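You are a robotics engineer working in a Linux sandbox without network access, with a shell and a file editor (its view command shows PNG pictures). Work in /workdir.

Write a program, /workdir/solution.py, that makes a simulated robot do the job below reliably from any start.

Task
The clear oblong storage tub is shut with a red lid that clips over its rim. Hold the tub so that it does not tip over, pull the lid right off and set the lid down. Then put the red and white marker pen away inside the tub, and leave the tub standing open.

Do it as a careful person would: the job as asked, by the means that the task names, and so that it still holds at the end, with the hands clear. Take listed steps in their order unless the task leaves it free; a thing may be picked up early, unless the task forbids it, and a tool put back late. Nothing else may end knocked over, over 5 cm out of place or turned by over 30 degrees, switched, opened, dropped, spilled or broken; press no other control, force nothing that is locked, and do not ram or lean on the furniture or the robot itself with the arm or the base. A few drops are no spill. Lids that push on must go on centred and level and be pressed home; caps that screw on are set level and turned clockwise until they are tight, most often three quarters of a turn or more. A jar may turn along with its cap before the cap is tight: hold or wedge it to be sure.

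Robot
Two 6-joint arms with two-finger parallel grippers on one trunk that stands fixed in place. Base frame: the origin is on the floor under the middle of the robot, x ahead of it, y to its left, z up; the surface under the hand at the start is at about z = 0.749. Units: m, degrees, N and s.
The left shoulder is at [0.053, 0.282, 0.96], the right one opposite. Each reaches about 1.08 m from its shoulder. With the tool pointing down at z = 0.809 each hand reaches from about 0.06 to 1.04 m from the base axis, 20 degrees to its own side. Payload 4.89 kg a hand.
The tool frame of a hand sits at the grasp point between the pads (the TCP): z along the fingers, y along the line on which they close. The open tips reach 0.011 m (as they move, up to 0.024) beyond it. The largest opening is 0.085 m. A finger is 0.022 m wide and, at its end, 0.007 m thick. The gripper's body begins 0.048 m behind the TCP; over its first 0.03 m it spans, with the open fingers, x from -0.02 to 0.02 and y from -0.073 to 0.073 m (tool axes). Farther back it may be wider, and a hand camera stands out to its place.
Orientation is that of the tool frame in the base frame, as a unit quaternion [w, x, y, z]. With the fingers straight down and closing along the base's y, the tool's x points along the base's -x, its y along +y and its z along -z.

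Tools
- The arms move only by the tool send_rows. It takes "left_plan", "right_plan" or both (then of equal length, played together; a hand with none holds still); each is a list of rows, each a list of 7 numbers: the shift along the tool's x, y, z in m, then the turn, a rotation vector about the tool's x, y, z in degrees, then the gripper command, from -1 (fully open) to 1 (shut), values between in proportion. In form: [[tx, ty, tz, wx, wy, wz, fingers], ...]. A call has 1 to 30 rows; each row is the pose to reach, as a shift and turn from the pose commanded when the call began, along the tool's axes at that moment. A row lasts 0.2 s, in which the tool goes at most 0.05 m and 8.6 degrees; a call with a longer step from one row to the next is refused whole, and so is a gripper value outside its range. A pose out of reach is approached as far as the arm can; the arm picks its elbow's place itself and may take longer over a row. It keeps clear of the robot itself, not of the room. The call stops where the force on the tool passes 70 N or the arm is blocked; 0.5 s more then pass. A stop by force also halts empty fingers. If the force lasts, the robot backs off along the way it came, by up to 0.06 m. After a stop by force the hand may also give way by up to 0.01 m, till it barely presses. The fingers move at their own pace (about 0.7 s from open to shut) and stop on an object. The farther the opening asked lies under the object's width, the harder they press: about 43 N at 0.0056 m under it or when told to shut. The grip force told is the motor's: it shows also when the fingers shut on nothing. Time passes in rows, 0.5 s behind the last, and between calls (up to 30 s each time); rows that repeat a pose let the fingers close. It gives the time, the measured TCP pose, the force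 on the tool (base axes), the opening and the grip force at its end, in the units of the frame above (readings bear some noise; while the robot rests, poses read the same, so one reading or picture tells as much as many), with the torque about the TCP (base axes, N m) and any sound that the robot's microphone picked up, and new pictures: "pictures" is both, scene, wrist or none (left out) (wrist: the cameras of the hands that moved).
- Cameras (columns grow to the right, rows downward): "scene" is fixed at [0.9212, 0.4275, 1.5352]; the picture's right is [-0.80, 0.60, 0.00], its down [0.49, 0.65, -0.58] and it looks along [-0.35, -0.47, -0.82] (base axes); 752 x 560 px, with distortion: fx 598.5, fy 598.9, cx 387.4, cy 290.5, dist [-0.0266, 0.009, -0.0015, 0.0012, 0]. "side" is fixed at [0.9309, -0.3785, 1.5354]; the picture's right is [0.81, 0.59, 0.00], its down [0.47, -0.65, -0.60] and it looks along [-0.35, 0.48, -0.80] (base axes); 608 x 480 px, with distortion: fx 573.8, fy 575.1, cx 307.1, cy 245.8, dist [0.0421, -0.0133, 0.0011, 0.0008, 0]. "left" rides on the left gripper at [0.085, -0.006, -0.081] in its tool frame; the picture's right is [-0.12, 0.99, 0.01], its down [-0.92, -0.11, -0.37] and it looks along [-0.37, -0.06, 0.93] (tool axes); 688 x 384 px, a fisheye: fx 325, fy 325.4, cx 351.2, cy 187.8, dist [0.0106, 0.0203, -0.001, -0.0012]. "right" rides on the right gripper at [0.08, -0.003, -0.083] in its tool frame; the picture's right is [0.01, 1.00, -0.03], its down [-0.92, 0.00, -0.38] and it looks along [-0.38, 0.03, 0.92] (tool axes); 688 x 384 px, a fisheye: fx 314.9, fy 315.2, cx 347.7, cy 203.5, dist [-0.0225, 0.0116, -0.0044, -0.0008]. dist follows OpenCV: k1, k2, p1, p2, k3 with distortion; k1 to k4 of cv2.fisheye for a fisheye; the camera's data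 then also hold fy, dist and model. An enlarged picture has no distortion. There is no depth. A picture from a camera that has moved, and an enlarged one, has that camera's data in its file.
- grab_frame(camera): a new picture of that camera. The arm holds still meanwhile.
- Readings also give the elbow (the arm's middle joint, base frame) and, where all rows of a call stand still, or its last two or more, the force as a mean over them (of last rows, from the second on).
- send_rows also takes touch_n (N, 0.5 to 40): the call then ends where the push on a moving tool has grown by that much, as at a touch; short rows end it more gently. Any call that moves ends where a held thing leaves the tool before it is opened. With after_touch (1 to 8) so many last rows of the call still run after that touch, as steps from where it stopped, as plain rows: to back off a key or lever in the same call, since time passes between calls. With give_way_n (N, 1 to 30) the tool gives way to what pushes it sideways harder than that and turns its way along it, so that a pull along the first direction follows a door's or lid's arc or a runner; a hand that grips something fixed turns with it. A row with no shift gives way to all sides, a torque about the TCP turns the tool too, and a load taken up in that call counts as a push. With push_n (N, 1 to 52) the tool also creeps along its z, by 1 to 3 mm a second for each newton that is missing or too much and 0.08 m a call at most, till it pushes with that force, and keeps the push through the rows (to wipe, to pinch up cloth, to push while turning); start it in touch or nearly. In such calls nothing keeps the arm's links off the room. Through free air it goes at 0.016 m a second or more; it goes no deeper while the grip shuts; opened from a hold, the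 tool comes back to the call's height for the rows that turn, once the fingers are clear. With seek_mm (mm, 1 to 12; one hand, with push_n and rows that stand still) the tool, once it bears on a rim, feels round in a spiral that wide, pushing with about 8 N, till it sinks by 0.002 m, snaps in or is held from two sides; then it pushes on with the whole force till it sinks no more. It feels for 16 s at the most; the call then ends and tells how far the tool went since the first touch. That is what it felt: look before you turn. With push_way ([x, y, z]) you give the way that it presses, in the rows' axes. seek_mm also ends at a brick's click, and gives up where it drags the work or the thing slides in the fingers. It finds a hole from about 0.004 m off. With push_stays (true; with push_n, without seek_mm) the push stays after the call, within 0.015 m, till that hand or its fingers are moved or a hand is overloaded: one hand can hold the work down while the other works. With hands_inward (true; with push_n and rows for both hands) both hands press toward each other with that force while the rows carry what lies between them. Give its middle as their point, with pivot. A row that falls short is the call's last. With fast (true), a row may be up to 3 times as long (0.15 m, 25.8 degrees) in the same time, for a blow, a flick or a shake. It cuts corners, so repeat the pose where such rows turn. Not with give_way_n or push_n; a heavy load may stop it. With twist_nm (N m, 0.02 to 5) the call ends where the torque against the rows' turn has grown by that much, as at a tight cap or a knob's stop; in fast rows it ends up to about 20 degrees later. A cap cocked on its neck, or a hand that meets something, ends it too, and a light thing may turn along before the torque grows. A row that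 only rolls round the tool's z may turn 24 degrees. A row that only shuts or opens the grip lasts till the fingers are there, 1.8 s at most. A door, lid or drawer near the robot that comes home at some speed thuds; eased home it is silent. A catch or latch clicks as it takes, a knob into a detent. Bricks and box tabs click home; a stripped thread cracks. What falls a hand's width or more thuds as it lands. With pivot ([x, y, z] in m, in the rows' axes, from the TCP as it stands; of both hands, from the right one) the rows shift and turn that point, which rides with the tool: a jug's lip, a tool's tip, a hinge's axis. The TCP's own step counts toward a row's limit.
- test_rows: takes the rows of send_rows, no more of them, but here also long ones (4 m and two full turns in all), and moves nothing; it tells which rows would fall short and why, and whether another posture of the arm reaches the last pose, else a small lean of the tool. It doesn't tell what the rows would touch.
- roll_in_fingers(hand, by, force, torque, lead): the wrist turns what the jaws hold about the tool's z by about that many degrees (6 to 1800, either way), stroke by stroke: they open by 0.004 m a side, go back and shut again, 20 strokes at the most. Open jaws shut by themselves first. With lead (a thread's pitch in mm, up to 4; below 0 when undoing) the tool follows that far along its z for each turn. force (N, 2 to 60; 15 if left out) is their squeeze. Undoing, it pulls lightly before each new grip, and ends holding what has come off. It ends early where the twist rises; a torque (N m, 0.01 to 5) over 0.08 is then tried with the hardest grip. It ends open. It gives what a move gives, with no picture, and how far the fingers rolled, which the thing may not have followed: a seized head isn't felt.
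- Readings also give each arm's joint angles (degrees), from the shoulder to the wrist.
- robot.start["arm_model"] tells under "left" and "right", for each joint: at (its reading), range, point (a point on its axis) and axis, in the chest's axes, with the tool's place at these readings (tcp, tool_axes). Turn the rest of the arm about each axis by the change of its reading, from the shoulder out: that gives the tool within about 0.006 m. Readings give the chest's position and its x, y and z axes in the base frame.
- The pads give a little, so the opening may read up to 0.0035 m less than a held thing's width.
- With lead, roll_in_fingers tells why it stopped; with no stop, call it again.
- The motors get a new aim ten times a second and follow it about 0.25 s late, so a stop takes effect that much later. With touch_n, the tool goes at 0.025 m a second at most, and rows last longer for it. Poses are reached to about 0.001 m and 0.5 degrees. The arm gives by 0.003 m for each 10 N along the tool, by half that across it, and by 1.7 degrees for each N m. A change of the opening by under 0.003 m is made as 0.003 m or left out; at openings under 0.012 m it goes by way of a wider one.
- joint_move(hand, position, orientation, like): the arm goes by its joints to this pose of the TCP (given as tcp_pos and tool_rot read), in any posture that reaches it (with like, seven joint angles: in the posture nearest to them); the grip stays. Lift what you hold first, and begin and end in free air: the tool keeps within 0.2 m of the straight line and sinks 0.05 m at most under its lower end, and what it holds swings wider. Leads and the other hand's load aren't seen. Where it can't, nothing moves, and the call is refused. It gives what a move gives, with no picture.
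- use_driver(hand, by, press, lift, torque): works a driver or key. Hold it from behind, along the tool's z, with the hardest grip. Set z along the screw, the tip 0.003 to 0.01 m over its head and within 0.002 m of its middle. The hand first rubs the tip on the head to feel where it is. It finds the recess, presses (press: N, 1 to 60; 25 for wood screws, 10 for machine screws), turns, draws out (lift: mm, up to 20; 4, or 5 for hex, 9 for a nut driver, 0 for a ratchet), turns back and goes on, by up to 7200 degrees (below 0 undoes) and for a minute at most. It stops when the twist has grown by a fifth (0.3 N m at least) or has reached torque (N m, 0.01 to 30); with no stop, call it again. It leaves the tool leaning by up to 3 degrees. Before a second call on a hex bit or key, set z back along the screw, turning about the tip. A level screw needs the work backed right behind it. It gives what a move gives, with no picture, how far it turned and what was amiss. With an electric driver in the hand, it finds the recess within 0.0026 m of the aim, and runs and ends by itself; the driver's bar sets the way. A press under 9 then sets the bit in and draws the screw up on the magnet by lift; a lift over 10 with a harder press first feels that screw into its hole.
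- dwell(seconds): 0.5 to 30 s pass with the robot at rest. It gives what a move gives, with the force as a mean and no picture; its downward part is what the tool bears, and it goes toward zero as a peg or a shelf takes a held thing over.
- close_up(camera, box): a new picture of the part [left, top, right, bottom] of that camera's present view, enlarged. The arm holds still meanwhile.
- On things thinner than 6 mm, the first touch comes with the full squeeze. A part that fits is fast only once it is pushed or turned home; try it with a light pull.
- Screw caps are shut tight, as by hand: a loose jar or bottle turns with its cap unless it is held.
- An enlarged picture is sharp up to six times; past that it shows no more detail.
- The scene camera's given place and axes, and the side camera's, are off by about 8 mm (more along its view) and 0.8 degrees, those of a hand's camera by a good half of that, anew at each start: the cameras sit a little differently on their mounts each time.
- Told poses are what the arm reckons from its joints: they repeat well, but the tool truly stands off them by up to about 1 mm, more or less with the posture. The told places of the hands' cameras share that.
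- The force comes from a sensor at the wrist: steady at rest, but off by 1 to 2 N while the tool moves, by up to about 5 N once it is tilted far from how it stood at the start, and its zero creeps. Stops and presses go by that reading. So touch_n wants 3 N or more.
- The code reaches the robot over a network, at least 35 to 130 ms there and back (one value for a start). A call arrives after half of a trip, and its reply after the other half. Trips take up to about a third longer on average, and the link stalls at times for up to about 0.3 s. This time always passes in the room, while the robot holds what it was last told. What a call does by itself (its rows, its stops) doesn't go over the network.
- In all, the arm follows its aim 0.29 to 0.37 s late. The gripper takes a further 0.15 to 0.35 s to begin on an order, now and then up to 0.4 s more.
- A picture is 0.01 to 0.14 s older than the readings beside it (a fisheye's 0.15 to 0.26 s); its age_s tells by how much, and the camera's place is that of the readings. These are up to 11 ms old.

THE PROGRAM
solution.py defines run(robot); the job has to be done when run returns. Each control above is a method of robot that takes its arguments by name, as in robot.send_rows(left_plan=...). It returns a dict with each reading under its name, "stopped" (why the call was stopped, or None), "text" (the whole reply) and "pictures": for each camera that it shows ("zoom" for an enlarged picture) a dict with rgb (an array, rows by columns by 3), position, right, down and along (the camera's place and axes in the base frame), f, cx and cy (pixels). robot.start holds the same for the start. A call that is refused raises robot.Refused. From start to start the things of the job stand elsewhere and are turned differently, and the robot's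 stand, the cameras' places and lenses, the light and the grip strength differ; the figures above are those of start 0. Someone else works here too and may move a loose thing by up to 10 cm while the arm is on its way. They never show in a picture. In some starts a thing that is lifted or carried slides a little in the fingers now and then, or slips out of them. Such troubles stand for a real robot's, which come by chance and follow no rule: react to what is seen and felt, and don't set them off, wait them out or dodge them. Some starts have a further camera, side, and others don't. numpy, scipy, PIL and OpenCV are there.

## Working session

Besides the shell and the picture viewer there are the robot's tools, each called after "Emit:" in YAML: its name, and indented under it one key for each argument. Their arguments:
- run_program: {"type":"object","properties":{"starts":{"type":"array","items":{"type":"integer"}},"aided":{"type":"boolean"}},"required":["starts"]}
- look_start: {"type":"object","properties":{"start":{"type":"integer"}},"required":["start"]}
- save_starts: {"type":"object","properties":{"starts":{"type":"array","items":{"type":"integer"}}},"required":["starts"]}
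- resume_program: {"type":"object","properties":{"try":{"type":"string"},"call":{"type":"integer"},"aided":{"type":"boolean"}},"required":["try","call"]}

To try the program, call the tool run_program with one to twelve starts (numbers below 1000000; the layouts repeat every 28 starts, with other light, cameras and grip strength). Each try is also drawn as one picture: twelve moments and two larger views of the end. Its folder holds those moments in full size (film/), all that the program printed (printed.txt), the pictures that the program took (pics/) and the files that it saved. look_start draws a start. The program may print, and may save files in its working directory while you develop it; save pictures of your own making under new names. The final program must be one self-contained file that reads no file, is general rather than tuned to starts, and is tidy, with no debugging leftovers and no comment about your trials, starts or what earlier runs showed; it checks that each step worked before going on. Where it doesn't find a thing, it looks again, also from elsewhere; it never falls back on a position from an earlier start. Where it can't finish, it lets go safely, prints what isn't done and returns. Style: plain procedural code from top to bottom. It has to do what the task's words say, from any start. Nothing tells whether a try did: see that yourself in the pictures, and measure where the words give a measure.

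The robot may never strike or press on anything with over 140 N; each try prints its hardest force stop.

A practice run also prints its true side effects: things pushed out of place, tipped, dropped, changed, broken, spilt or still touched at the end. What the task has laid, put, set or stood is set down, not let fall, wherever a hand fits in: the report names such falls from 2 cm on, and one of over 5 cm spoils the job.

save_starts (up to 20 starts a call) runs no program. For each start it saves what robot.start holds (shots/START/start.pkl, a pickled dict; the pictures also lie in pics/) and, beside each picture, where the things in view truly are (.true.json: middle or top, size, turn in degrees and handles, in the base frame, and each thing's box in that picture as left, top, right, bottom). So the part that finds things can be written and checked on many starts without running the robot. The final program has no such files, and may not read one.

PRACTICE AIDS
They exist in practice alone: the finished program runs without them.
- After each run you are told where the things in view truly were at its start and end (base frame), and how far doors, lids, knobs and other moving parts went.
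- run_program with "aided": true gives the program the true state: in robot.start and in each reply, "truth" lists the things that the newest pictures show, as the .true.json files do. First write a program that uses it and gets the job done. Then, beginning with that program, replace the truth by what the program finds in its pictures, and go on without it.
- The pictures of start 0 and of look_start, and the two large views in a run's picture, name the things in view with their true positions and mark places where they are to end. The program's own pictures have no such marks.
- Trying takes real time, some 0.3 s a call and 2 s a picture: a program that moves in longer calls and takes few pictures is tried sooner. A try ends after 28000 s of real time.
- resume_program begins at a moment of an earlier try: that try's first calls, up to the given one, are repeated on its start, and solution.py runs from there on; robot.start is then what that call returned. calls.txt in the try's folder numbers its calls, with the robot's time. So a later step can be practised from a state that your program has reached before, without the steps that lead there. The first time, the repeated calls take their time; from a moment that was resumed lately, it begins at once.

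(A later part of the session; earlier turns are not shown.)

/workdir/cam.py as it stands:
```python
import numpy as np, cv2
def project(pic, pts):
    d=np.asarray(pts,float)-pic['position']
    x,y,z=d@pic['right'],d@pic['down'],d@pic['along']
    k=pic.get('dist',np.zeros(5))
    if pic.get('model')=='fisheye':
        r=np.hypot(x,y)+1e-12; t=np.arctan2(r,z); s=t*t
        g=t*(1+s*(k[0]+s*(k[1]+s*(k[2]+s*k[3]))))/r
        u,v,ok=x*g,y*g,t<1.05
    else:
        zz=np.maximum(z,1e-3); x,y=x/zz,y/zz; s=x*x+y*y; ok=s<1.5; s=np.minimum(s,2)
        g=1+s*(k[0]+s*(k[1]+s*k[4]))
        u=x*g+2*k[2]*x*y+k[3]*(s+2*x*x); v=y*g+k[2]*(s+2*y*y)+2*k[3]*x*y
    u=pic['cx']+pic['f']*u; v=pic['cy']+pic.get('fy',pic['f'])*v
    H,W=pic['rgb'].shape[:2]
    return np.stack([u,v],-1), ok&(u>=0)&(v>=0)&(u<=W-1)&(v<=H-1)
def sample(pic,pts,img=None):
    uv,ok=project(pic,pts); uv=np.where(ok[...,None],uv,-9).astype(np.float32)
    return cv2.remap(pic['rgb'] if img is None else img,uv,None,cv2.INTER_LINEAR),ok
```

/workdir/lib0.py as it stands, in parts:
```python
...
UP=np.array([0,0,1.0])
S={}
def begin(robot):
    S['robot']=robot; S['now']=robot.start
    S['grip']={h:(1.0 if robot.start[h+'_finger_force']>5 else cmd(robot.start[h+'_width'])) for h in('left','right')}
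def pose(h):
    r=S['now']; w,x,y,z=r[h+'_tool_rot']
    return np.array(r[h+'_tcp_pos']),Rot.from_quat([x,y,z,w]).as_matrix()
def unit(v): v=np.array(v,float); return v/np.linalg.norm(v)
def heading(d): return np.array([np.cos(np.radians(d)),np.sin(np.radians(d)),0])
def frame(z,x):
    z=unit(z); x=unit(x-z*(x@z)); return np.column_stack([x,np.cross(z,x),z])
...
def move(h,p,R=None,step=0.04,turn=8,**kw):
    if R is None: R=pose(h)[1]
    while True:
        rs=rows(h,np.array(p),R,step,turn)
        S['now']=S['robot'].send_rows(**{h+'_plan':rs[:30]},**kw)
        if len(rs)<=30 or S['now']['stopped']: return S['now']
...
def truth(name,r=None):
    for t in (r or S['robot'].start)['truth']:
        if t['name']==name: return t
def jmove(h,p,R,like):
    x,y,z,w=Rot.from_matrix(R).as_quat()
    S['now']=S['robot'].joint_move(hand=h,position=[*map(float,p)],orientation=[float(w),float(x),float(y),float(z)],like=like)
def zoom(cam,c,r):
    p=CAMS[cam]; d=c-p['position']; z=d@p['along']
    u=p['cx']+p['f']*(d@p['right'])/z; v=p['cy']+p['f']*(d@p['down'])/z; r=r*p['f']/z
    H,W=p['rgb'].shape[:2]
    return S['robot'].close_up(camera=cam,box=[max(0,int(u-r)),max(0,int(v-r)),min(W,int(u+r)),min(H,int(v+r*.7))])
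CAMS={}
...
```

View /workdir/m0.png

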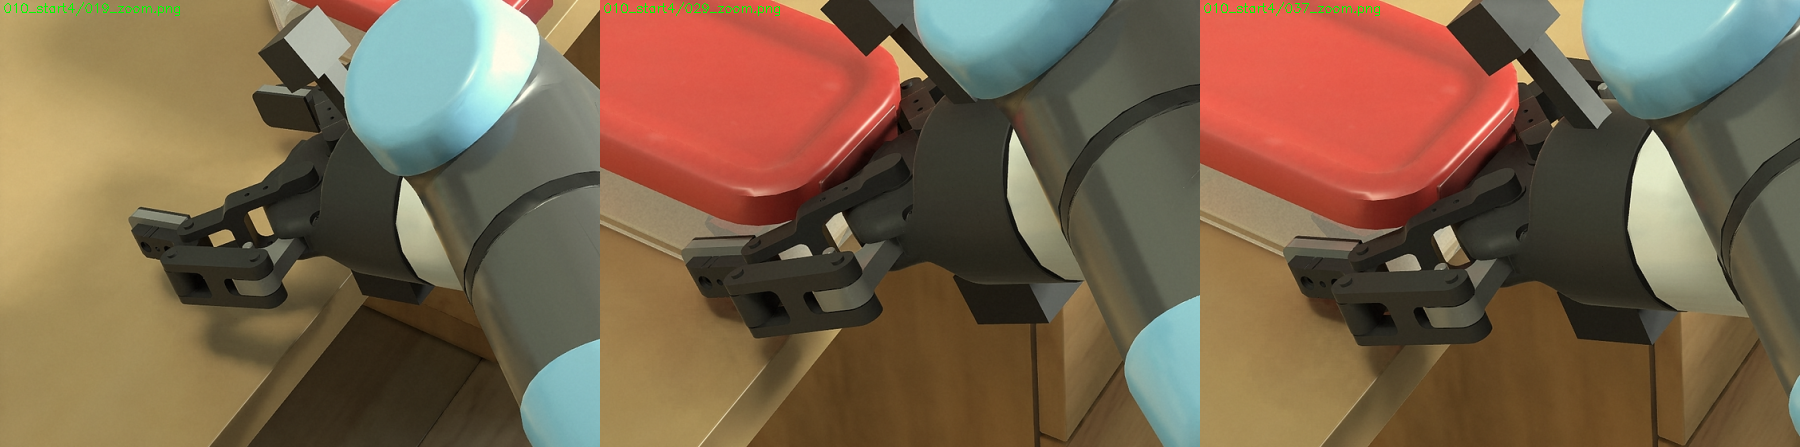

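```bash
cd /workdir; cat lib0.py > solution.py; cat >> solution.py <<'E'
def run(robot):
    begin(robot)
    CAMS['scene']=robot.grab_frame(camera='scene')['pictures']['scene']
    z0=0.749; c=np.array([0.873,0.081,z0]); a=heading(-50); b=np.cross(UP,a)
    q=c+b*0.16+a*0.07
    for tilt in (15,22,28,35):
        R=frame(a-UP*np.tan(np.radians(tilt)),UP)
        move('left',q+UP*0.075,R); print(pose('left')[0][2]-z0,S['now']['left_force'])
        move('left',q+UP*0.015,R,step=0.002,touch_n=5); print(tilt,pose('left')[0][2]-z0,S['now']['left_force'],S['now']['stopped'])
        if tilt==22: zoom('scene',q-a*0.07+UP*0.04,0.1)
        move('left',q+UP*0.075,R)
E
```

```text
(no output)
```

Emit:
resume_program:
  try: "010_start4"
  call: 2

```text
start 4: the program ran to its end; ended at 44 s after 27 calls; force stops 0; side effects: none; picture: runs/011_start4/film.png
truly, at the start (base frame, m): trimmings tub middle [0.873, 0.081, 0.779], turned -50.0 degrees; marker pen middle [0.754, -0.098, 0.758], turned 5.0 degrees; small spray bottle trigger middle [0.721, -0.29, 0.929], turned to -0.0 degrees (shut 0.0, open 20.0); small spray bottle middle [0.742, -0.312, 0.861], turned -46.0 degrees; hand vacuum power button middle [0.512, -0.552, 0.901], slid to -0.0 (shut 0.0, open 0.002); box lid middle [0.881, -0.229, 0.842], turned -118.0 degrees; hand vacuum middle [0.582, -0.513, 0.825], turned -151.0 degrees; gift box middle [0.881, -0.229, 0.796], turned -118.0 degrees; kitchen scale tare button middle [0.769, -0.506, 0.768], slid to -0.0 (shut 0.0, open 0.002)
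truly, at the end (base frame, m): trimmings tub middle [0.873, 0.081, 0.779], turned -50.0 degrees; marker pen middle [0.754, -0.098, 0.758], turned 5.0 degrees; lid middle [0.873, 0.081, 0.808], turned -50.0 degrees; small spray bottle trigger middle [0.721, -0.29, 0.929], turned to -0.0 degrees (shut 0.0, open 20.0); ball of twine middle [1.2, 0.196, 0.785], turned -140.0 degrees; glue brush middle [1.255, 0.157, 0.754], turned -127.0 degrees; small spray bottle middle [0.742, -0.312, 0.861], turned -46.0 degrees; gold sequin jar middle [0.973, -0.13, 0.787], turned -104.0 degrees; gold sequin jar cap middle [0.973, -0.13, 0.822], turned -104.0 degrees; hand vacuum power button middle [0.512, -0.552, 0.901], slid to -0.0 (shut 0.0, open 0.002); box lid middle [0.881, -0.229, 0.842], turned -118.0 degrees; white glue pot middle [1.344, 0.047, 0.772], turned -173.0 degrees; hand vacuum middle [0.582, -0.513, 0.825], turned -151.0 degrees; gift box middle [0.881, -0.229, 0.796], turned -118.0 degrees; wood slice middle [1.281, -0.14, 0.757], turned -138.0 degrees; kitchen scale tare button middle [0.769, -0.506, 0.768], slid to -0.0 (shut 0.0, open 0.002)
truly, parts that move: small spray bottle trigger turns from 0 (shut) to 20 (open) degrees: -0 at the start, -0 to -0 on the way, -0 at the end; hand vacuum power button slides from 0 (shut) to 2 (open) mm: -0 at the start, -0 to -0 on the way, -0 at the end; kitchen scale tare button slides from 0 (shut) to 2 (open) mm: -0 at the start, -0 to -0 on the way, -0 at the end
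0.18330000000000002 [-2.2, 0.5, 0.5]
15 0.056599999999999984 [-1.9, 0.5, 1.1] None
0.05710000000000004 [-1.8, 0.1, 0.0]
22 0.05669999999999997 [-1.8, 0.3, 0.6] None
0.05669999999999997 [-2.0, 0.4, 0.4]
28 0.05569999999999997 [-1.7, 0.4, 0.8] None
0.055400000000000005 [-1.7, 0.4, 0.4]
35 0.05449999999999999 [-1.8, 0.5, 0.2] None
```

```bash
cd /workdir; cat > arm.py <<'E'
def read_arm(start, hand):
    model = start['arm_model'][hand]
    axes, origin = np.array(start['chest axes']), np.array(start['chest position'])
    points = origin + np.array(model['point'] + [model['tcp']]) @ axes
    across = np.array(model['axis'][1]) @ axes
    flat = points - np.outer(points @ across, across)
    span = lambda i, j: np.linalg.norm(flat[i] - flat[j])
    return dict(base=points[0], offset=(points[5] - points[0]) @ across, upper=span(3, 1), fore=span(4, 3),
                wrist=np.linalg.norm(points[6] - points[5]), tool=np.linalg.norm(points[7] - points[6]),
                limits=np.array(model['range']))
def solve_arm(arm, p, R, flip):
    side, z = np.sign(arm['offset']), R[:, 2]
    wrist = p - arm['tool'] * z
    d = wrist - arm['base']
    pan = np.arctan2(d[1], d[0]) - np.arcsin(np.clip(arm['offset'] / np.hypot(d[0], d[1]), -1, 1))
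    ahead = heading(np.degrees(pan)); across = np.cross(UP, ahead)
    link = flip * unit(np.cross(z, across))
    cuff = wrist - arm['wrist'] * link - arm['offset'] * across
    out, rise = (cuff - arm['base']) @ ahead, cuff[2] - arm['base'][2]
    reach = np.hypot(out, rise)
    u, f = arm['upper'], arm['fore']
    bend = np.arccos(np.clip((reach**2 - u*u - f*f) / (2*u*f), -1, 1))
    lean = np.arctan2(out, rise) - np.arctan2(f*np.sin(bend), u + f*np.cos(bend))
    q = np.degrees([side*pan, lean, 0, bend, lean + bend + np.arctan2(link[2], link @ ahead),
                    flip*np.arccos(side * z @ across), side*np.arctan2(np.cross(-link, R[:, 0]) @ z, -link @ R[:, 0])])
    return q, u+f-reach
E
cat lib0.py arm.py > solution.py; cat >> solution.py <<'E'
def run(robot):
    begin(robot)
    CAMS.update(robot.start['pictures'])
    A={h:read_arm(robot.start,h) for h in('left','right')}; print(A['left'])
    print(solve_arm(A['right'],*pose('right'),1),S['now']['right_joint angles'])
    t=truth('trimmings tub'); z0=t['foot_top_z'][0]; c=np.array([*t['centre'][:2],z0]); a=heading(t['yaw']); b=np.cross(UP,a)
    R=frame(a-UP*np.tan(np.radians(20)),UP)
    jmove('left',c-a*0.2+UP*0.2,R,[0,50,0,80,40,-40,0])
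    q=c+b*0.14+a*0.04
    move('left',q+UP*0.15,R)
    for tilt in (12,20,26,32):
        R=frame(a-UP*np.tan(np.radians(tilt)),UP)
        move('left',q+UP*0.075,R); print(solve_arm(A['left'],q+UP*0.075,R,-1),S['now']['left_joint angles'])
        move('left',q+UP*0.015,R,step=0.002,touch_n=5); print(tilt,pose('left')[0][2]-z0,S['now']['left_force'],S['now']['stopped'])
        if tilt==20: zoom('scene',q-a*0.07+UP*0.04,0.1)
        move('left',q+UP*0.075,R)
E
```

```text
(no output)
```

Emit:
run_program:
  starts: [3]
  aided: true

```text
start 3: the program ran to its end; ended at 41 s after 16 calls; force stops 0; side effects: none; picture: runs/012_start3/film.png
truly, at the start (base frame, m): trimmings tub middle [0.817, 0.216, 0.787], turned -47.0 degrees; marker pen middle [0.529, -0.155, 0.766], turned -80.0 degrees; small spray bottle trigger middle [0.805, -0.169, 0.937], turned to -0.0 degrees (shut 0.0, open 20.0); hand vacuum power button middle [0.55, -0.4, 0.909], slid to -0.0 (shut 0.0, open 0.002); lid middle [0.817, 0.216, 0.816], turned -47.0 degrees; small spray bottle middle [0.82, -0.196, 0.869], turned -62.0 degrees; hand vacuum middle [0.62, -0.36, 0.833], turned -150.0 degrees; box lid middle [0.867, -0.059, 0.851], turned -140.0 degrees; gift box middle [0.867, -0.059, 0.804], turned -140.0 degrees
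truly, at the end (base frame, m): trimmings tub middle [0.817, 0.216, 0.787], turned -47.0 degrees; marker pen middle [0.529, -0.155, 0.766], turned -80.0 degrees; ball of twine middle [1.032, 0.374, 0.79], turned -106.0 degrees; lid middle [0.817, 0.216, 0.816], turned -47.0 degrees; gold sequin jar cap middle [1.029, 0.018, 0.83], turned -131.0 degrees; gold sequin jar middle [1.029, 0.018, 0.795], turned -131.0 degrees; small spray bottle trigger middle [0.805, -0.169, 0.937], turned to -0.0 degrees (shut 0.0, open 20.0); glue brush middle [1.231, 0.373, 0.762], turned -124.0 degrees; hand vacuum power button middle [0.55, -0.4, 0.909], slid to -0.0 (shut 0.0, open 0.002); box lid middle [0.867, -0.059, 0.851], turned -140.0 degrees; gift box middle [0.867, -0.059, 0.804], turned -140.0 degrees; small spray bottle middle [0.82, -0.196, 0.869], turned -62.0 degrees; hand vacuum middle [0.62, -0.36, 0.833], turned -150.0 degrees; wood slice middle [1.253, 0.059, 0.766], turned -131.0 degrees; glueing board middle [1.218, 0.003, 0.759], turned -131.0 degrees; glue gun trigger middle [1.163, -0.065, 0.813], slid to -0.0 (shut 0.0, open 0.011)
truly, parts that move: small spray bottle trigger turns from 0 (shut) to 20 (open) degrees: -0 at the start, -0 to -0 on the way, -0 at the end; hand vacuum power button slides from 0 (shut) to 2 (open) mm: -0 at the start, -0 to -0 on the way, -0 at the end; glue gun trigger slides from 0 (shut) to 11 (open) mm: -0 at the start, -0 to -0 on the way, -0 at the end
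{'base': array([0.060268, 0.419976, 0.9599  ]), 'offset': np.float64(-0.13398642143782397), 'upper': np.float64(0.42504815135843005), 'fore': np.float64(0.39195243668983054), 'wrist': np.float64(0.14142489738430084), 'tool': np.float64(0.14200003521126878), 'limits': array([[-170.,  170.],
       [ -95.,  112.],
       [   0.,    0.],
       [   2.,  164.],
       [ -66.,  273.],
       [-170.,  170.],
       [-175.,  175.]])}
(array([ 19.45251587,  10.90480247,   0.        , 107.1681147 ,
       118.25746946,  89.82224623,  19.56739366]), np.float64(0.3312816804809301)) [19.5, 11.5, 0.0, 90.8, 102.4, 89.9, 19.5]
(array([ -7.11790822,  87.61258977,   0.        ,   0.        ,
       -22.32062595, -37.57840826, -16.03506476]), np.float64(-0.013026218923216537)) [-13.5, 66.7, 0.0, 46.7, 1.0, -31.7, -19.2]
12 0.034599999999999964 [3.2, -5.3, -0.2] stopped in row 23 (left hand): the force on the tool changed by as much as was asked; the commanded pose now lies on the row's line, as far along as the tool got
(array([ -6.79485215,  87.26353994,   0.        ,   0.        ,
       -34.3774382 , -40.69029473, -25.04307149]), np.float64(-0.0432307542972683)) [-12.8, 70.4, 0.0, 35.7, -19.2, -35.6, -29.9]
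20 0.02100000000000002 [3.1, -4.7, 0.5] stopped in row 30 (left hand): the force on the tool changed by as much as was asked; the commanded pose now lies on the row's line, as far along as the tool got
(array([ -6.45450477,  87.14985766,   0.        ,   0.        ,
       -42.17050464, -43.77376966, -30.60184649]), np.float64(-0.06300256548302041)) [-12.1, 74.0, 0.0, 25.7, -33.6, -39.5, -36.1]
26 0.015199999999999991 [2.7, -4.2, -0.7] None
(array([ -6.0368049 ,  87.10022859,   0.        ,   0.        ,
       -49.00088215, -47.34291463, -35.15195355]), np.float64(-0.08064318688000516)) [-11.3, 80.5, 0.0, 10.3, -48.9, -43.7, -40.4]
32 0.015199999999999991 [2.2, -3.3, -0.6] None
```

```bash
cd /workdir; cat > t.py <<'E'
from cam import *
import pickle,tr
def red(rgb):
    r,g,b=np.moveaxis(rgb.astype(np.float32),-1,0); return (r-g-abs(g-b))/(r+g+b+30)
def hd(d): return np.array([np.cos(np.radians(d)),np.sin(np.radians(d)),0])
ims=[]
for s in range(14):
    st=pickle.load(open(f'shots/{s}/start.pkl','rb')); T=tr.truth(s); t=T['trimmings tub']; z0=t['foot_top_z'][0]; p=T['marker pen']
    out=f'{s:2d} '
    for cam,pic in st['pictures'].items():
        c=np.array([*t['centre'][:2],z0+.064]); pc=np.array(p['centre']); a=hd(p['yaw'])
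        P=np.array([[c,pc+a*0.045,pc-a*0.062,(pc+c-[0,0,.07])/2]])
        v,ok=sample(pic,P); r=red(v)[0]; r[~ok[0]]=np.nan
        out+=f'{cam} {pic["rgb"].shape[1]} '+' '.join(f'{x:5.2f}' for x in r)+' | '
    print(out, [ (st['pictures'][h]['model'],st['pictures'][h]['f']) for h in ('left','right')])
    ims.append(np.uint8(np.clip(red(st['pictures']['right']['rgb'])*500+50,0,255)))
ims=[cv2.resize(i,(460,256)) for i in ims]+[np.zeros((256,460),np.uint8)]*2
cv2.imwrite('m0.png',np.vstack([np.hstack(ims[k:k+4]) for k in range(0,16,4)]))
E
python3 t.py
```

```text
 0 scene 752  0.32  0.04 -0.05 -0.04 | right 688  0.38  0.32  0.32 -0.03 | left 688  0.29  0.36 -0.00 -0.04 | side 608  0.31  0.05 -0.02 -0.04 |  [('fisheye', 325.0), ('fisheye', 314.9)]
 1 scene 752  0.23  0.13  0.05  0.00 | right 688 -0.01  0.24 -0.00 -0.00 | left 688  0.20  0.01  0.02  0.09 | side 608  0.16  0.26 -0.03 -0.02 |  [('fisheye', 336.1), ('fisheye', 307.5)]
 2 scene 752  0.27 -0.02 -0.03 -0.02 | right 688  0.33  0.29  0.07 -0.03 | left 688  0.26  0.15 -0.01 -0.02 | side 608  0.30  0.06 -0.05 -0.05 |  [('fisheye', 323.4), ('fisheye', 319.1)]
 3 scene 752  0.34  0.07  0.03  0.03 | right 688  0.28  0.24  0.08 -0.00 | left 688  0.26  0.30  0.21  0.04 | side 608  0.34  0.09  0.03  0.06 |  [('fisheye', 344.6), ('fisheye', 325.0)]
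 4 scene 752  0.28  0.37 -0.05  0.02 | right 688  0.32  0.32  0.27  0.03 | left 688  0.27  0.26  0.19  0.02 | side 608  0.29  0.32  0.02  0.03 |  [('fisheye', 317.3), ('fisheye', 328.2)]
 5 scene 752  0.24  0.31 -0.00  0.03 | right 688  0.27  0.27  0.03  0.07 | left 688  0.29  0.29  0.32  0.05 | side 608  0.28  0.30  0.23  0.07 |  [('fisheye', 326.8), ('fisheye', 328.5)]
 6 scene 752  0.21  0.32  0.10 -0.03 | right 688  0.17  0.28  0.05 -0.04 | left 688  0.18  0.24 -0.00 -0.04 | side 608  0.27  0.19  0.12  0.00 |  [('fisheye', 312.4), ('fisheye', 333.4)]
 7 scene 752  0.19  0.11 -0.01 -0.05 | right 688  0.26  0.29 -0.01 -0.03 | left 688 -0.05  0.26  0.11 -0.06 | side 608  0.28  0.24 -0.00 -0.01 |  [('fisheye', 325.7), ('fisheye', 298.4)]
 8 scene 752  0.31 -0.03  0.01  0.02 | right 688  0.07  0.23  0.11  0.06 | left 688  0.30  0.32  0.03  0.06 | side 608  0.32  0.20  0.11  0.07 |  [('fisheye', 311.8), ('fisheye', 316.6)]
 9 scene 752  0.19  0.37 -0.06 -0.05 | right 688  0.19  0.40  0.04 -0.09 | left 688  0.17  0.28  0.26 -0.13 | side 608  0.22  0.35  0.30 -0.06 |  [('fisheye', 341.9), ('fisheye', 300.4)]
10 scene 752  0.30  0.23 -0.01  0.04 | right 688  0.28  0.23  0.25 -0.03 | left 688  0.00  0.36  0.31  0.06 | side 608  0.35  0.21 -0.01  0.04 |  [('fisheye', 308.8), ('fisheye', 331.3)]
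11 scene 752  0.29  0.31  0.01 -0.03 | right 688  0.26  0.27  0.18 -0.04 | left 688  0.31  0.29 -0.01 -0.02 | side 608  0.30  0.21  0.11 -0.06 |  [('fisheye', 302.0), ('fisheye', 315.0)]
12 scene 752  0.27  0.27  0.15  0.00 | right 688  0.26  0.26  0.22 -0.01 | left 688  0.24  0.12  0.14 -0.01 | side 608  0.29  0.25  0.02 -0.01 |  [('fisheye', 307.5), ('fisheye', 347.7)]
13 scene 752  0.25  0.12  0.00 -0.01 | right 688  0.16  0.18  0.04 -0.09 | left 688  0.18  0.27  0.11 -0.04 | side 608  0.27 -0.01  0.28  0.00 |  [('fisheye', 332.6), ('fisheye', 325.6)]
```

View /workdir/m0.png

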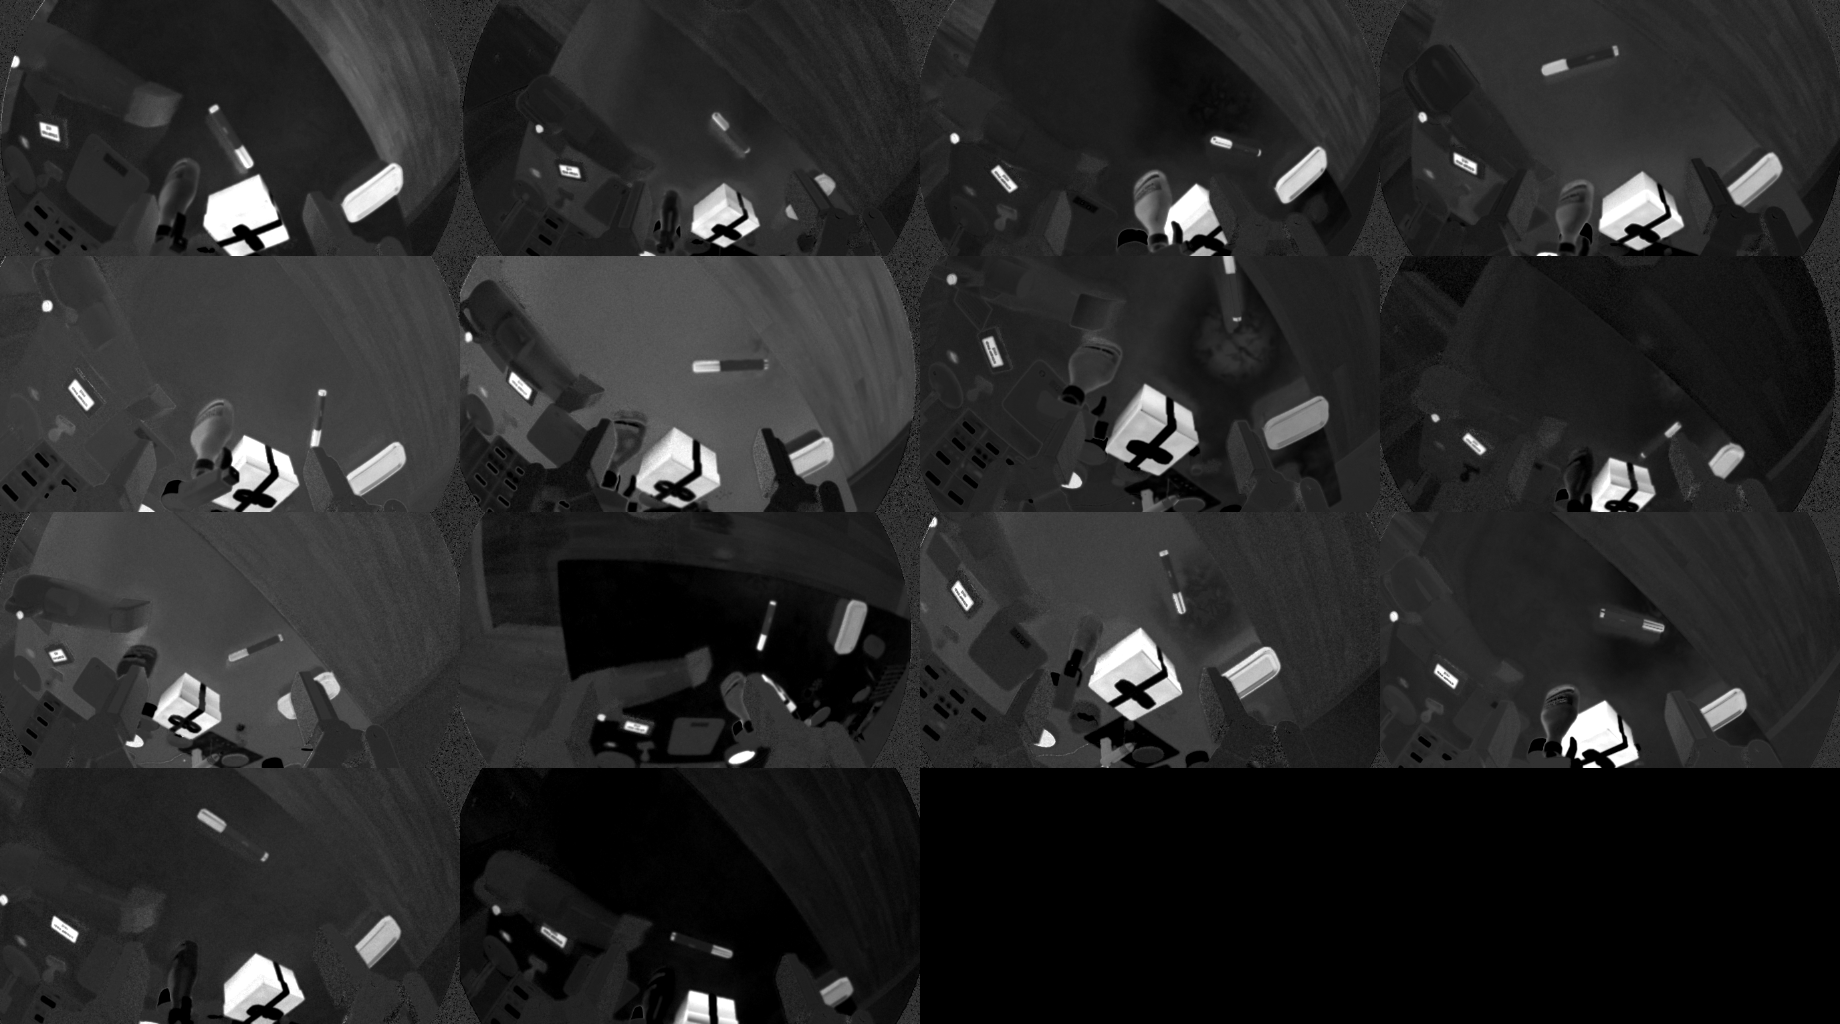

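```bash
mkdir -p /workdir/src; cd /workdir; cat > src/a_head.py <<'E'
"""Open the clear storage tub, set its lid down and put the marker pen inside.

One hand (the holder) grips the tub's body from the end that faces the table's edge. The other
(the opener) clamps a long edge of the lid, peels it off and lays it on bare table. The holder
then lets go, fetches the pen and lowers it into the tub.

Poses are 4 x 4 matrices in the base frame; lengths are in metres and angles in degrees.
"""
from itertools import product
from types import SimpleNamespace

import cv2
import numpy as np
from scipy import ndimage
from scipy.optimize import least_squares
from scipy.spatial.transform import Rotation

UP = np.array([0.0, 0.0, 1.0])
HANDS = ("left", "right")
ROUGH_TABLE_Z = 0.75

# Tub, lid and pen each have x along their length and z up. The tub's origin is the middle of its
# foot, the lid's the middle of its skirt's lower edge, the pen's its middle, with x toward the cap.
TUB_HALF, TUB_HEIGHT, TUB_CORNER = (0.081, 0.045), 0.061, 0.022
LID_HALF, LID_HEIGHT, LID_CORNER = (0.085, 0.049), 0.017, 0.026
LID_SEAT = 0.051        # height of the lid's origin on the shut tub
LID_FLAPS = 0.006       # its end flaps hang this far below the skirt
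LID_RIM = 0.012         # width of its raised rim
PEN_HALF = (0.0675, 0.009)

FULLY_OPEN = 0.085
TIP = 0.0225            # nearly shut fingers reach this far beyond the TCP


class Setback(Exception):
    """A step has failed in a way that trying again did not mend."""


# ---------------------------------------------------------------- geometry

def unit(v):
    return v / np.linalg.norm(v, axis=-1, keepdims=True)


def level(v):
    return unit(v * [1.0, 1.0, 0.0])


def heading(angle):
    angle = np.radians(angle)
    return np.stack([np.cos(angle), np.sin(angle), np.zeros_like(angle)], -1)


def bearing(v):
    return np.degrees(np.arctan2(v[1], v[0]))


def dipped(direction, angle):
    """A level direction, tipped downward by the angle."""
    return direction * np.cos(np.radians(angle)) - UP * np.sin(np.radians(angle))


def make_pose(place, axes):
    pose = np.eye(4)
    pose[:3, :3], pose[:3, 3] = axes, place
    return pose


def aimed(place, z, x):
    """The pose at a place with this z axis and its x axis as near to x as may be."""
    y = unit(np.cross(z, x))
    return make_pose(place, np.column_stack([np.cross(y, z), y, z]))


def shifted(pose, by):
    return make_pose(pose[:3, 3] + by, pose[:3, :3])


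def turned(pose, pivot, axis, angle):
    turn = Rotation.from_rotvec(axis * angle, degrees=True).as_matrix()
    return make_pose(pivot + turn @ (pose[:3, 3] - pivot), turn @ pose[:3, :3])


def stepped(pose, step):
    """The pose after a shift (step[:3]) and a turn (step[3:]) in its own axes."""
    return pose @ make_pose(step[:3], Rotation.from_rotvec(step[3:], degrees=True).as_matrix())


def step_between(first, second):
    change = np.linalg.inv(first) @ second
    return np.r_[change[:3, 3], Rotation.from_matrix(change[:3, :3]).as_rotvec(degrees=True)]


def gap(first, second):
    """Distance and angle between two poses."""
    step = step_between(first, second)
    return np.linalg.norm(step[:3]), np.linalg.norm(step[3:])


def way_between(first, second, stride, swing):
    """Evenly spaced poses that lead from the first to the second."""
    distance, angle = gap(first, second)
    count = int(max(distance / stride, angle / swing)) + 1
    step = step_between(first, second)
    return [stepped(first, step * (k + 1) / count) for k in range(count)]


def to_base(pose, points):
    return np.asarray(points) @ pose[:3, :3].T + pose[:3, 3]


def to_own(pose, points):
    return (np.asarray(points) - pose[:3, 3]) @ pose[:3, :3]


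def rounded_oblong(half, corner, z, inset=0.0):
    """The corner points of an oblong with rounded corners, anticlockwise."""
    arcs = []
    for k, (sx, sy) in enumerate([(1, 1), (-1, 1), (-1, -1), (1, -1)]):
        centre = [sx * (half[0] - corner), sy * (half[1] - corner), z]
        arcs.append(centre + (corner - inset) * heading(90 * k + np.linspace(0, 90, 7)))
    return np.vstack(arcs)


def spaced(loop, count):
    """Evenly spaced points on a closed line."""
    loop = np.vstack([loop, loop[:1]])
    run_length = np.r_[0, np.cumsum(np.linalg.norm(np.diff(loop, axis=0), axis=1))]
    marks = np.linspace(0, run_length[-1], count, endpoint=False)
    return np.column_stack([np.interp(marks, run_length, column) for column in loop.T])


def beyond(pose, half, points):
    """How far points lie outside an oblong footprint."""
    return np.linalg.norm(np.maximum(np.abs(to_own(pose, points)[..., :2]) - half, 0), axis=-1)


E
cat > src/b_arm.py <<'E'
# ---------------------------------------------------------------- arms

def read_arm(start, hand):
    """Link lengths and joint limits of one arm."""
    model = start["arm_model"][hand]
    chest = np.array(start["chest axes"])
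    points = start["chest position"] + np.array([*model["point"], model["tcp"]]) @ chest
    axes = np.array(model["axis"]) @ chest
    in_plane = points - np.outer(points @ axes[1], axes[1])
    return SimpleNamespace(
        base=points[0],
        offset=(points[5] - points[0]) @ axes[1],
        upper=np.linalg.norm(in_plane[3] - in_plane[1]),
        fore=np.linalg.norm(in_plane[4] - in_plane[3]),
        link=abs((points[7] - points[5]) @ axes[5]),
        tool=abs((points[7] - points[5]) @ axes[6]),
        limits=np.array(model["range"]))


def posture(arm, pose, flip=1):
    """Joint angles and joint places for a tool pose, or None if it is out of easy reach.

    flip is 1 for the wrist as it hangs with the tool down, and -1 for the wrist turned over,
    which keeps the forearm above a tool that points outward.
    """
    side, x, z = np.sign(arm.offset), pose[:3, 0], pose[:3, 2]
    wrist = pose[:3, 3] - arm.tool * z
    away = wrist - arm.base
    if np.hypot(*away[:2]) < 1.5 * abs(arm.offset):
        return None
    pan = np.arctan2(away[1], away[0]) - np.arcsin(arm.offset / np.hypot(*away[:2]))
    ahead = heading(np.degrees(pan))
    across = np.cross(UP, ahead)
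    link = flip * unit(np.cross(z, across))
    knuckle = wrist - arm.link * link
    cuff = knuckle - arm.offset * across
    out, rise = (cuff - arm.base) @ ahead, cuff[2] - arm.base[2]
    reach = np.hypot(out, rise)
    if not 0.15 < reach < arm.upper + arm.fore - 0.012:
        return None
    bend = np.arccos((reach ** 2 - arm.upper ** 2 - arm.fore ** 2) / (2 * arm.upper * arm.fore))
    lean = np.arctan2(out, rise) - np.arctan2(arm.fore * np.sin(bend), arm.upper + arm.fore * np.cos(bend))
    joints = np.degrees([side * pan, lean, 0, bend, lean + bend + np.arctan2(link[2], link @ ahead),
                         flip * np.arccos(side * z @ across), side * np.arctan2(np.cross(x, link) @ z, -link @ x)])
    spare = np.minimum(joints - arm.limits[:, 0], arm.limits[:, 1] - joints)
    if np.delete(spare, 2).min() < 5:
        return None
    elbow = arm.base + arm.upper * (ahead * np.sin(lean) + UP * np.cos(lean))
    return SimpleNamespace(joints=joints, wrist=wrist, knuckle=knuckle, cuff=cuff, elbow=elbow)


def tool_pose(job, hand):
    axes = Rotation.from_quat(np.roll(job.now[hand + "_tool_rot"], -1)).as_matrix()
    return make_pose(job.now[hand + "_tcp_pos"], axes)


def opening(job, hand):
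    return job.now[hand + "_width"]


def move(job, hand, *poses, stride=0.035, swing=8.0, **options):
    """Go straight from pose to pose and come to rest. Tells whether the way was finished."""
    way = [tool_pose(job, hand)]
    for pose in poses:
        way += way_between(way[-1], pose, stride, swing)
    way = way[1:] + [way[-1]] * 2
    fingers = 1 - 2 * job.jaws[hand] / FULLY_OPEN
    while way:
        here = tool_pose(job, hand)
        rows = [[*step_between(here, pose).tolist(), fingers] for pose in way[:30]]
        job.now = job.robot.send_rows(**{hand + "_plan": rows}, **options)
        if job.now["stopped"]:
            return False
        way = way[30:]
    return True


def travel(job, hand, *poses, **options):
    """A move through free air, which has to arrive."""
    move(job, hand, *poses, **options)
    distance, angle = gap(tool_pose(job, hand), poses[-1])
    if distance > 0.015 or angle > 5:
        raise Setback(f"the {hand} hand did not get where it was sent")


def swing_to(job, hand, pose, flip):
    """Go by the joints to a pose in free air, in the given posture of the wrist."""
    goal = posture(job.arms[hand], pose, flip)
    if goal is None:
        raise Setback(f"a pose is out of the {hand} hand's reach")
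    turn = np.roll(Rotation.from_matrix(pose[:3, :3]).as_quat(), 1)
    job.now = job.robot.joint_move(hand=hand, position=pose[:3, 3].tolist(), orientation=turn.tolist(),
                                   like=goal.joints.tolist())
    if job.now["stopped"]:
        raise Setback(f"the {hand} arm met something on its way")


def set_jaws(job, hand, width):
    job.jaws[hand] = width
    job.now = job.robot.send_rows(**{hand + "_plan": [[0, 0, 0, 0, 0, 0, 1 - 2 * width / FULLY_OPEN]] * 3})


E
cat > src/c_cam.py <<'E'
# ---------------------------------------------------------------- pictures

def make_view(picture, mount=np.zeros(6)):
    """A picture with its camera's pose, corrected by the error of the camera's mount."""
    colour = cv2.GaussianBlur(np.float32(picture["rgb"]), (0, 0), 0.7)
    r, g, b = np.moveaxis(colour, -1, 0)
    axes = np.column_stack([picture["right"], picture["down"], picture["along"]])
    told = make_pose(picture["position"], axes)
    return SimpleNamespace(lens=picture, told=told, pose=stepped(told, mount), colour=colour,
                           red=(r - g - np.abs(g - b)) / (r + g + b + 30), pale=np.log(colour.min(-1) + 20))


def take_view(job, camera):
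    picture = job.robot.grab_frame(camera=camera)["pictures"][camera]
    return make_view(picture, job.mounts.get(camera, np.zeros(6)))


def project(view, points, pose=None):
    """Pixels of points of the base frame; NaN for points outside the lens's field."""
    x, y, z = np.moveaxis(to_own(view.pose if pose is None else pose, points), -1, 0)
    lens = view.lens
    k = lens.get("dist", np.zeros(5))
    radius = np.hypot(x, y) + 1e-12
    angle = np.arctan2(radius, z)
    if lens.get("model") == "fisheye":
        gain = angle * np.polyval([k[3], k[2], k[1], k[0], 1], angle ** 2) / radius
        u, v = x * gain, y * gain
    else:
        x, y = x / np.maximum(z, 1e-3), y / np.maximum(z, 1e-3)
        square = x * x + y * y
        gain = np.polyval([k[4], k[1], k[0], 1], square)
        u = x * gain + 2 * k[2] * x * y + k[3] * (square + 2 * x * x)
        v = y * gain + 2 * k[3] * x * y + k[2] * (square + 2 * y * y)
    pixels = np.stack([lens["cx"] + lens["f"] * u, lens["cy"] + lens.get("fy", lens["f"]) * v], -1)
    return np.where(angle[..., None] < 1.0, pixels, np.nan)


def read_pixels(image, pixels):
    """The image's values at pixels; NaN outside it."""
    if image.ndim == 3:
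        return np.stack([read_pixels(plane, pixels) for plane in np.moveaxis(image, -1, 0)], -1)
    columns, rows = np.moveaxis(np.nan_to_num(pixels, nan=-9.0), -1, 0)
    return ndimage.map_coordinates(image, [rows, columns], order=1, cval=np.nan)


def viewpoint(job, hand, target, distance, facing):
    """A tool pose from which the hand's camera looks down on the target, as steeply as the arm allows."""
    arm = job.arms[hand]
    outward = level(target - arm.base)
    camera = job.cameras[hand]
    in_tool = camera[:3, 3] + distance * camera[:3, 2]
    for lean in range(0, 50, 5):
        axes = turned(aimed(target, -UP, -facing), target, np.cross(outward, UP), lean)
        pose = shifted(axes, -axes[:3, :3] @ in_tool)
        if posture(arm, pose) and posture(arm, shifted(pose, 0.02 * outward)):
            return pose
    return None


E
cat src/a_head.py src/b_arm.py src/c_cam.py > solution.py; cat >> solution.py <<'E'
def run(robot):
    st=robot.start
    job=SimpleNamespace(robot=robot,now=st,arms={h:read_arm(st,h) for h in HANDS},jaws=dict.fromkeys(HANDS,FULLY_OPEN),mounts={})
    job.cameras={h:np.linalg.inv(tool_pose(job,h))@make_view(st['pictures'][h]).told for h in HANDS}
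    import pickle
    log=[]
    def shot(cam,tag):
        r=robot.grab_frame(camera=cam); log.append((tag,r['pictures'][cam],r['truth'],tool_pose(job,cam)))
    T={t['name']:t for t in st['truth']}; t=T['trimmings tub']; z0=t['foot_top_z'][0]; c=np.array([*t['centre'][:2],z0]); a=heading(t['yaw'])
    pen=np.array(T['marker pen']['centre'])
    for roll in (80,0,-80):
        travel(job,'left',viewpoint(job,'left',c+UP*0.06,0.28,heading(t['yaw']+roll))); shot('left','top')
    pre=aimed(c-a*0.125+UP*0.02,dipped(a,24),UP)
    swing_to(job,'left',shifted(pre,UP*0.16-a*0.1),-1)
    q=(c+pen)/2-np.cross(UP,a)*0.1
    travel(job,'right',viewpoint(job,'right',q,0.42,a)); shot('right','strip')
    travel(job,'left',shifted(pre,UP*0.06-a*0.02)); shot('left','pre')
    travel(job,'left',pre); shot('left','pre')
    pickle.dump((log,st),open('log.pkl','wb'))
E
```

```text
(no output)
```

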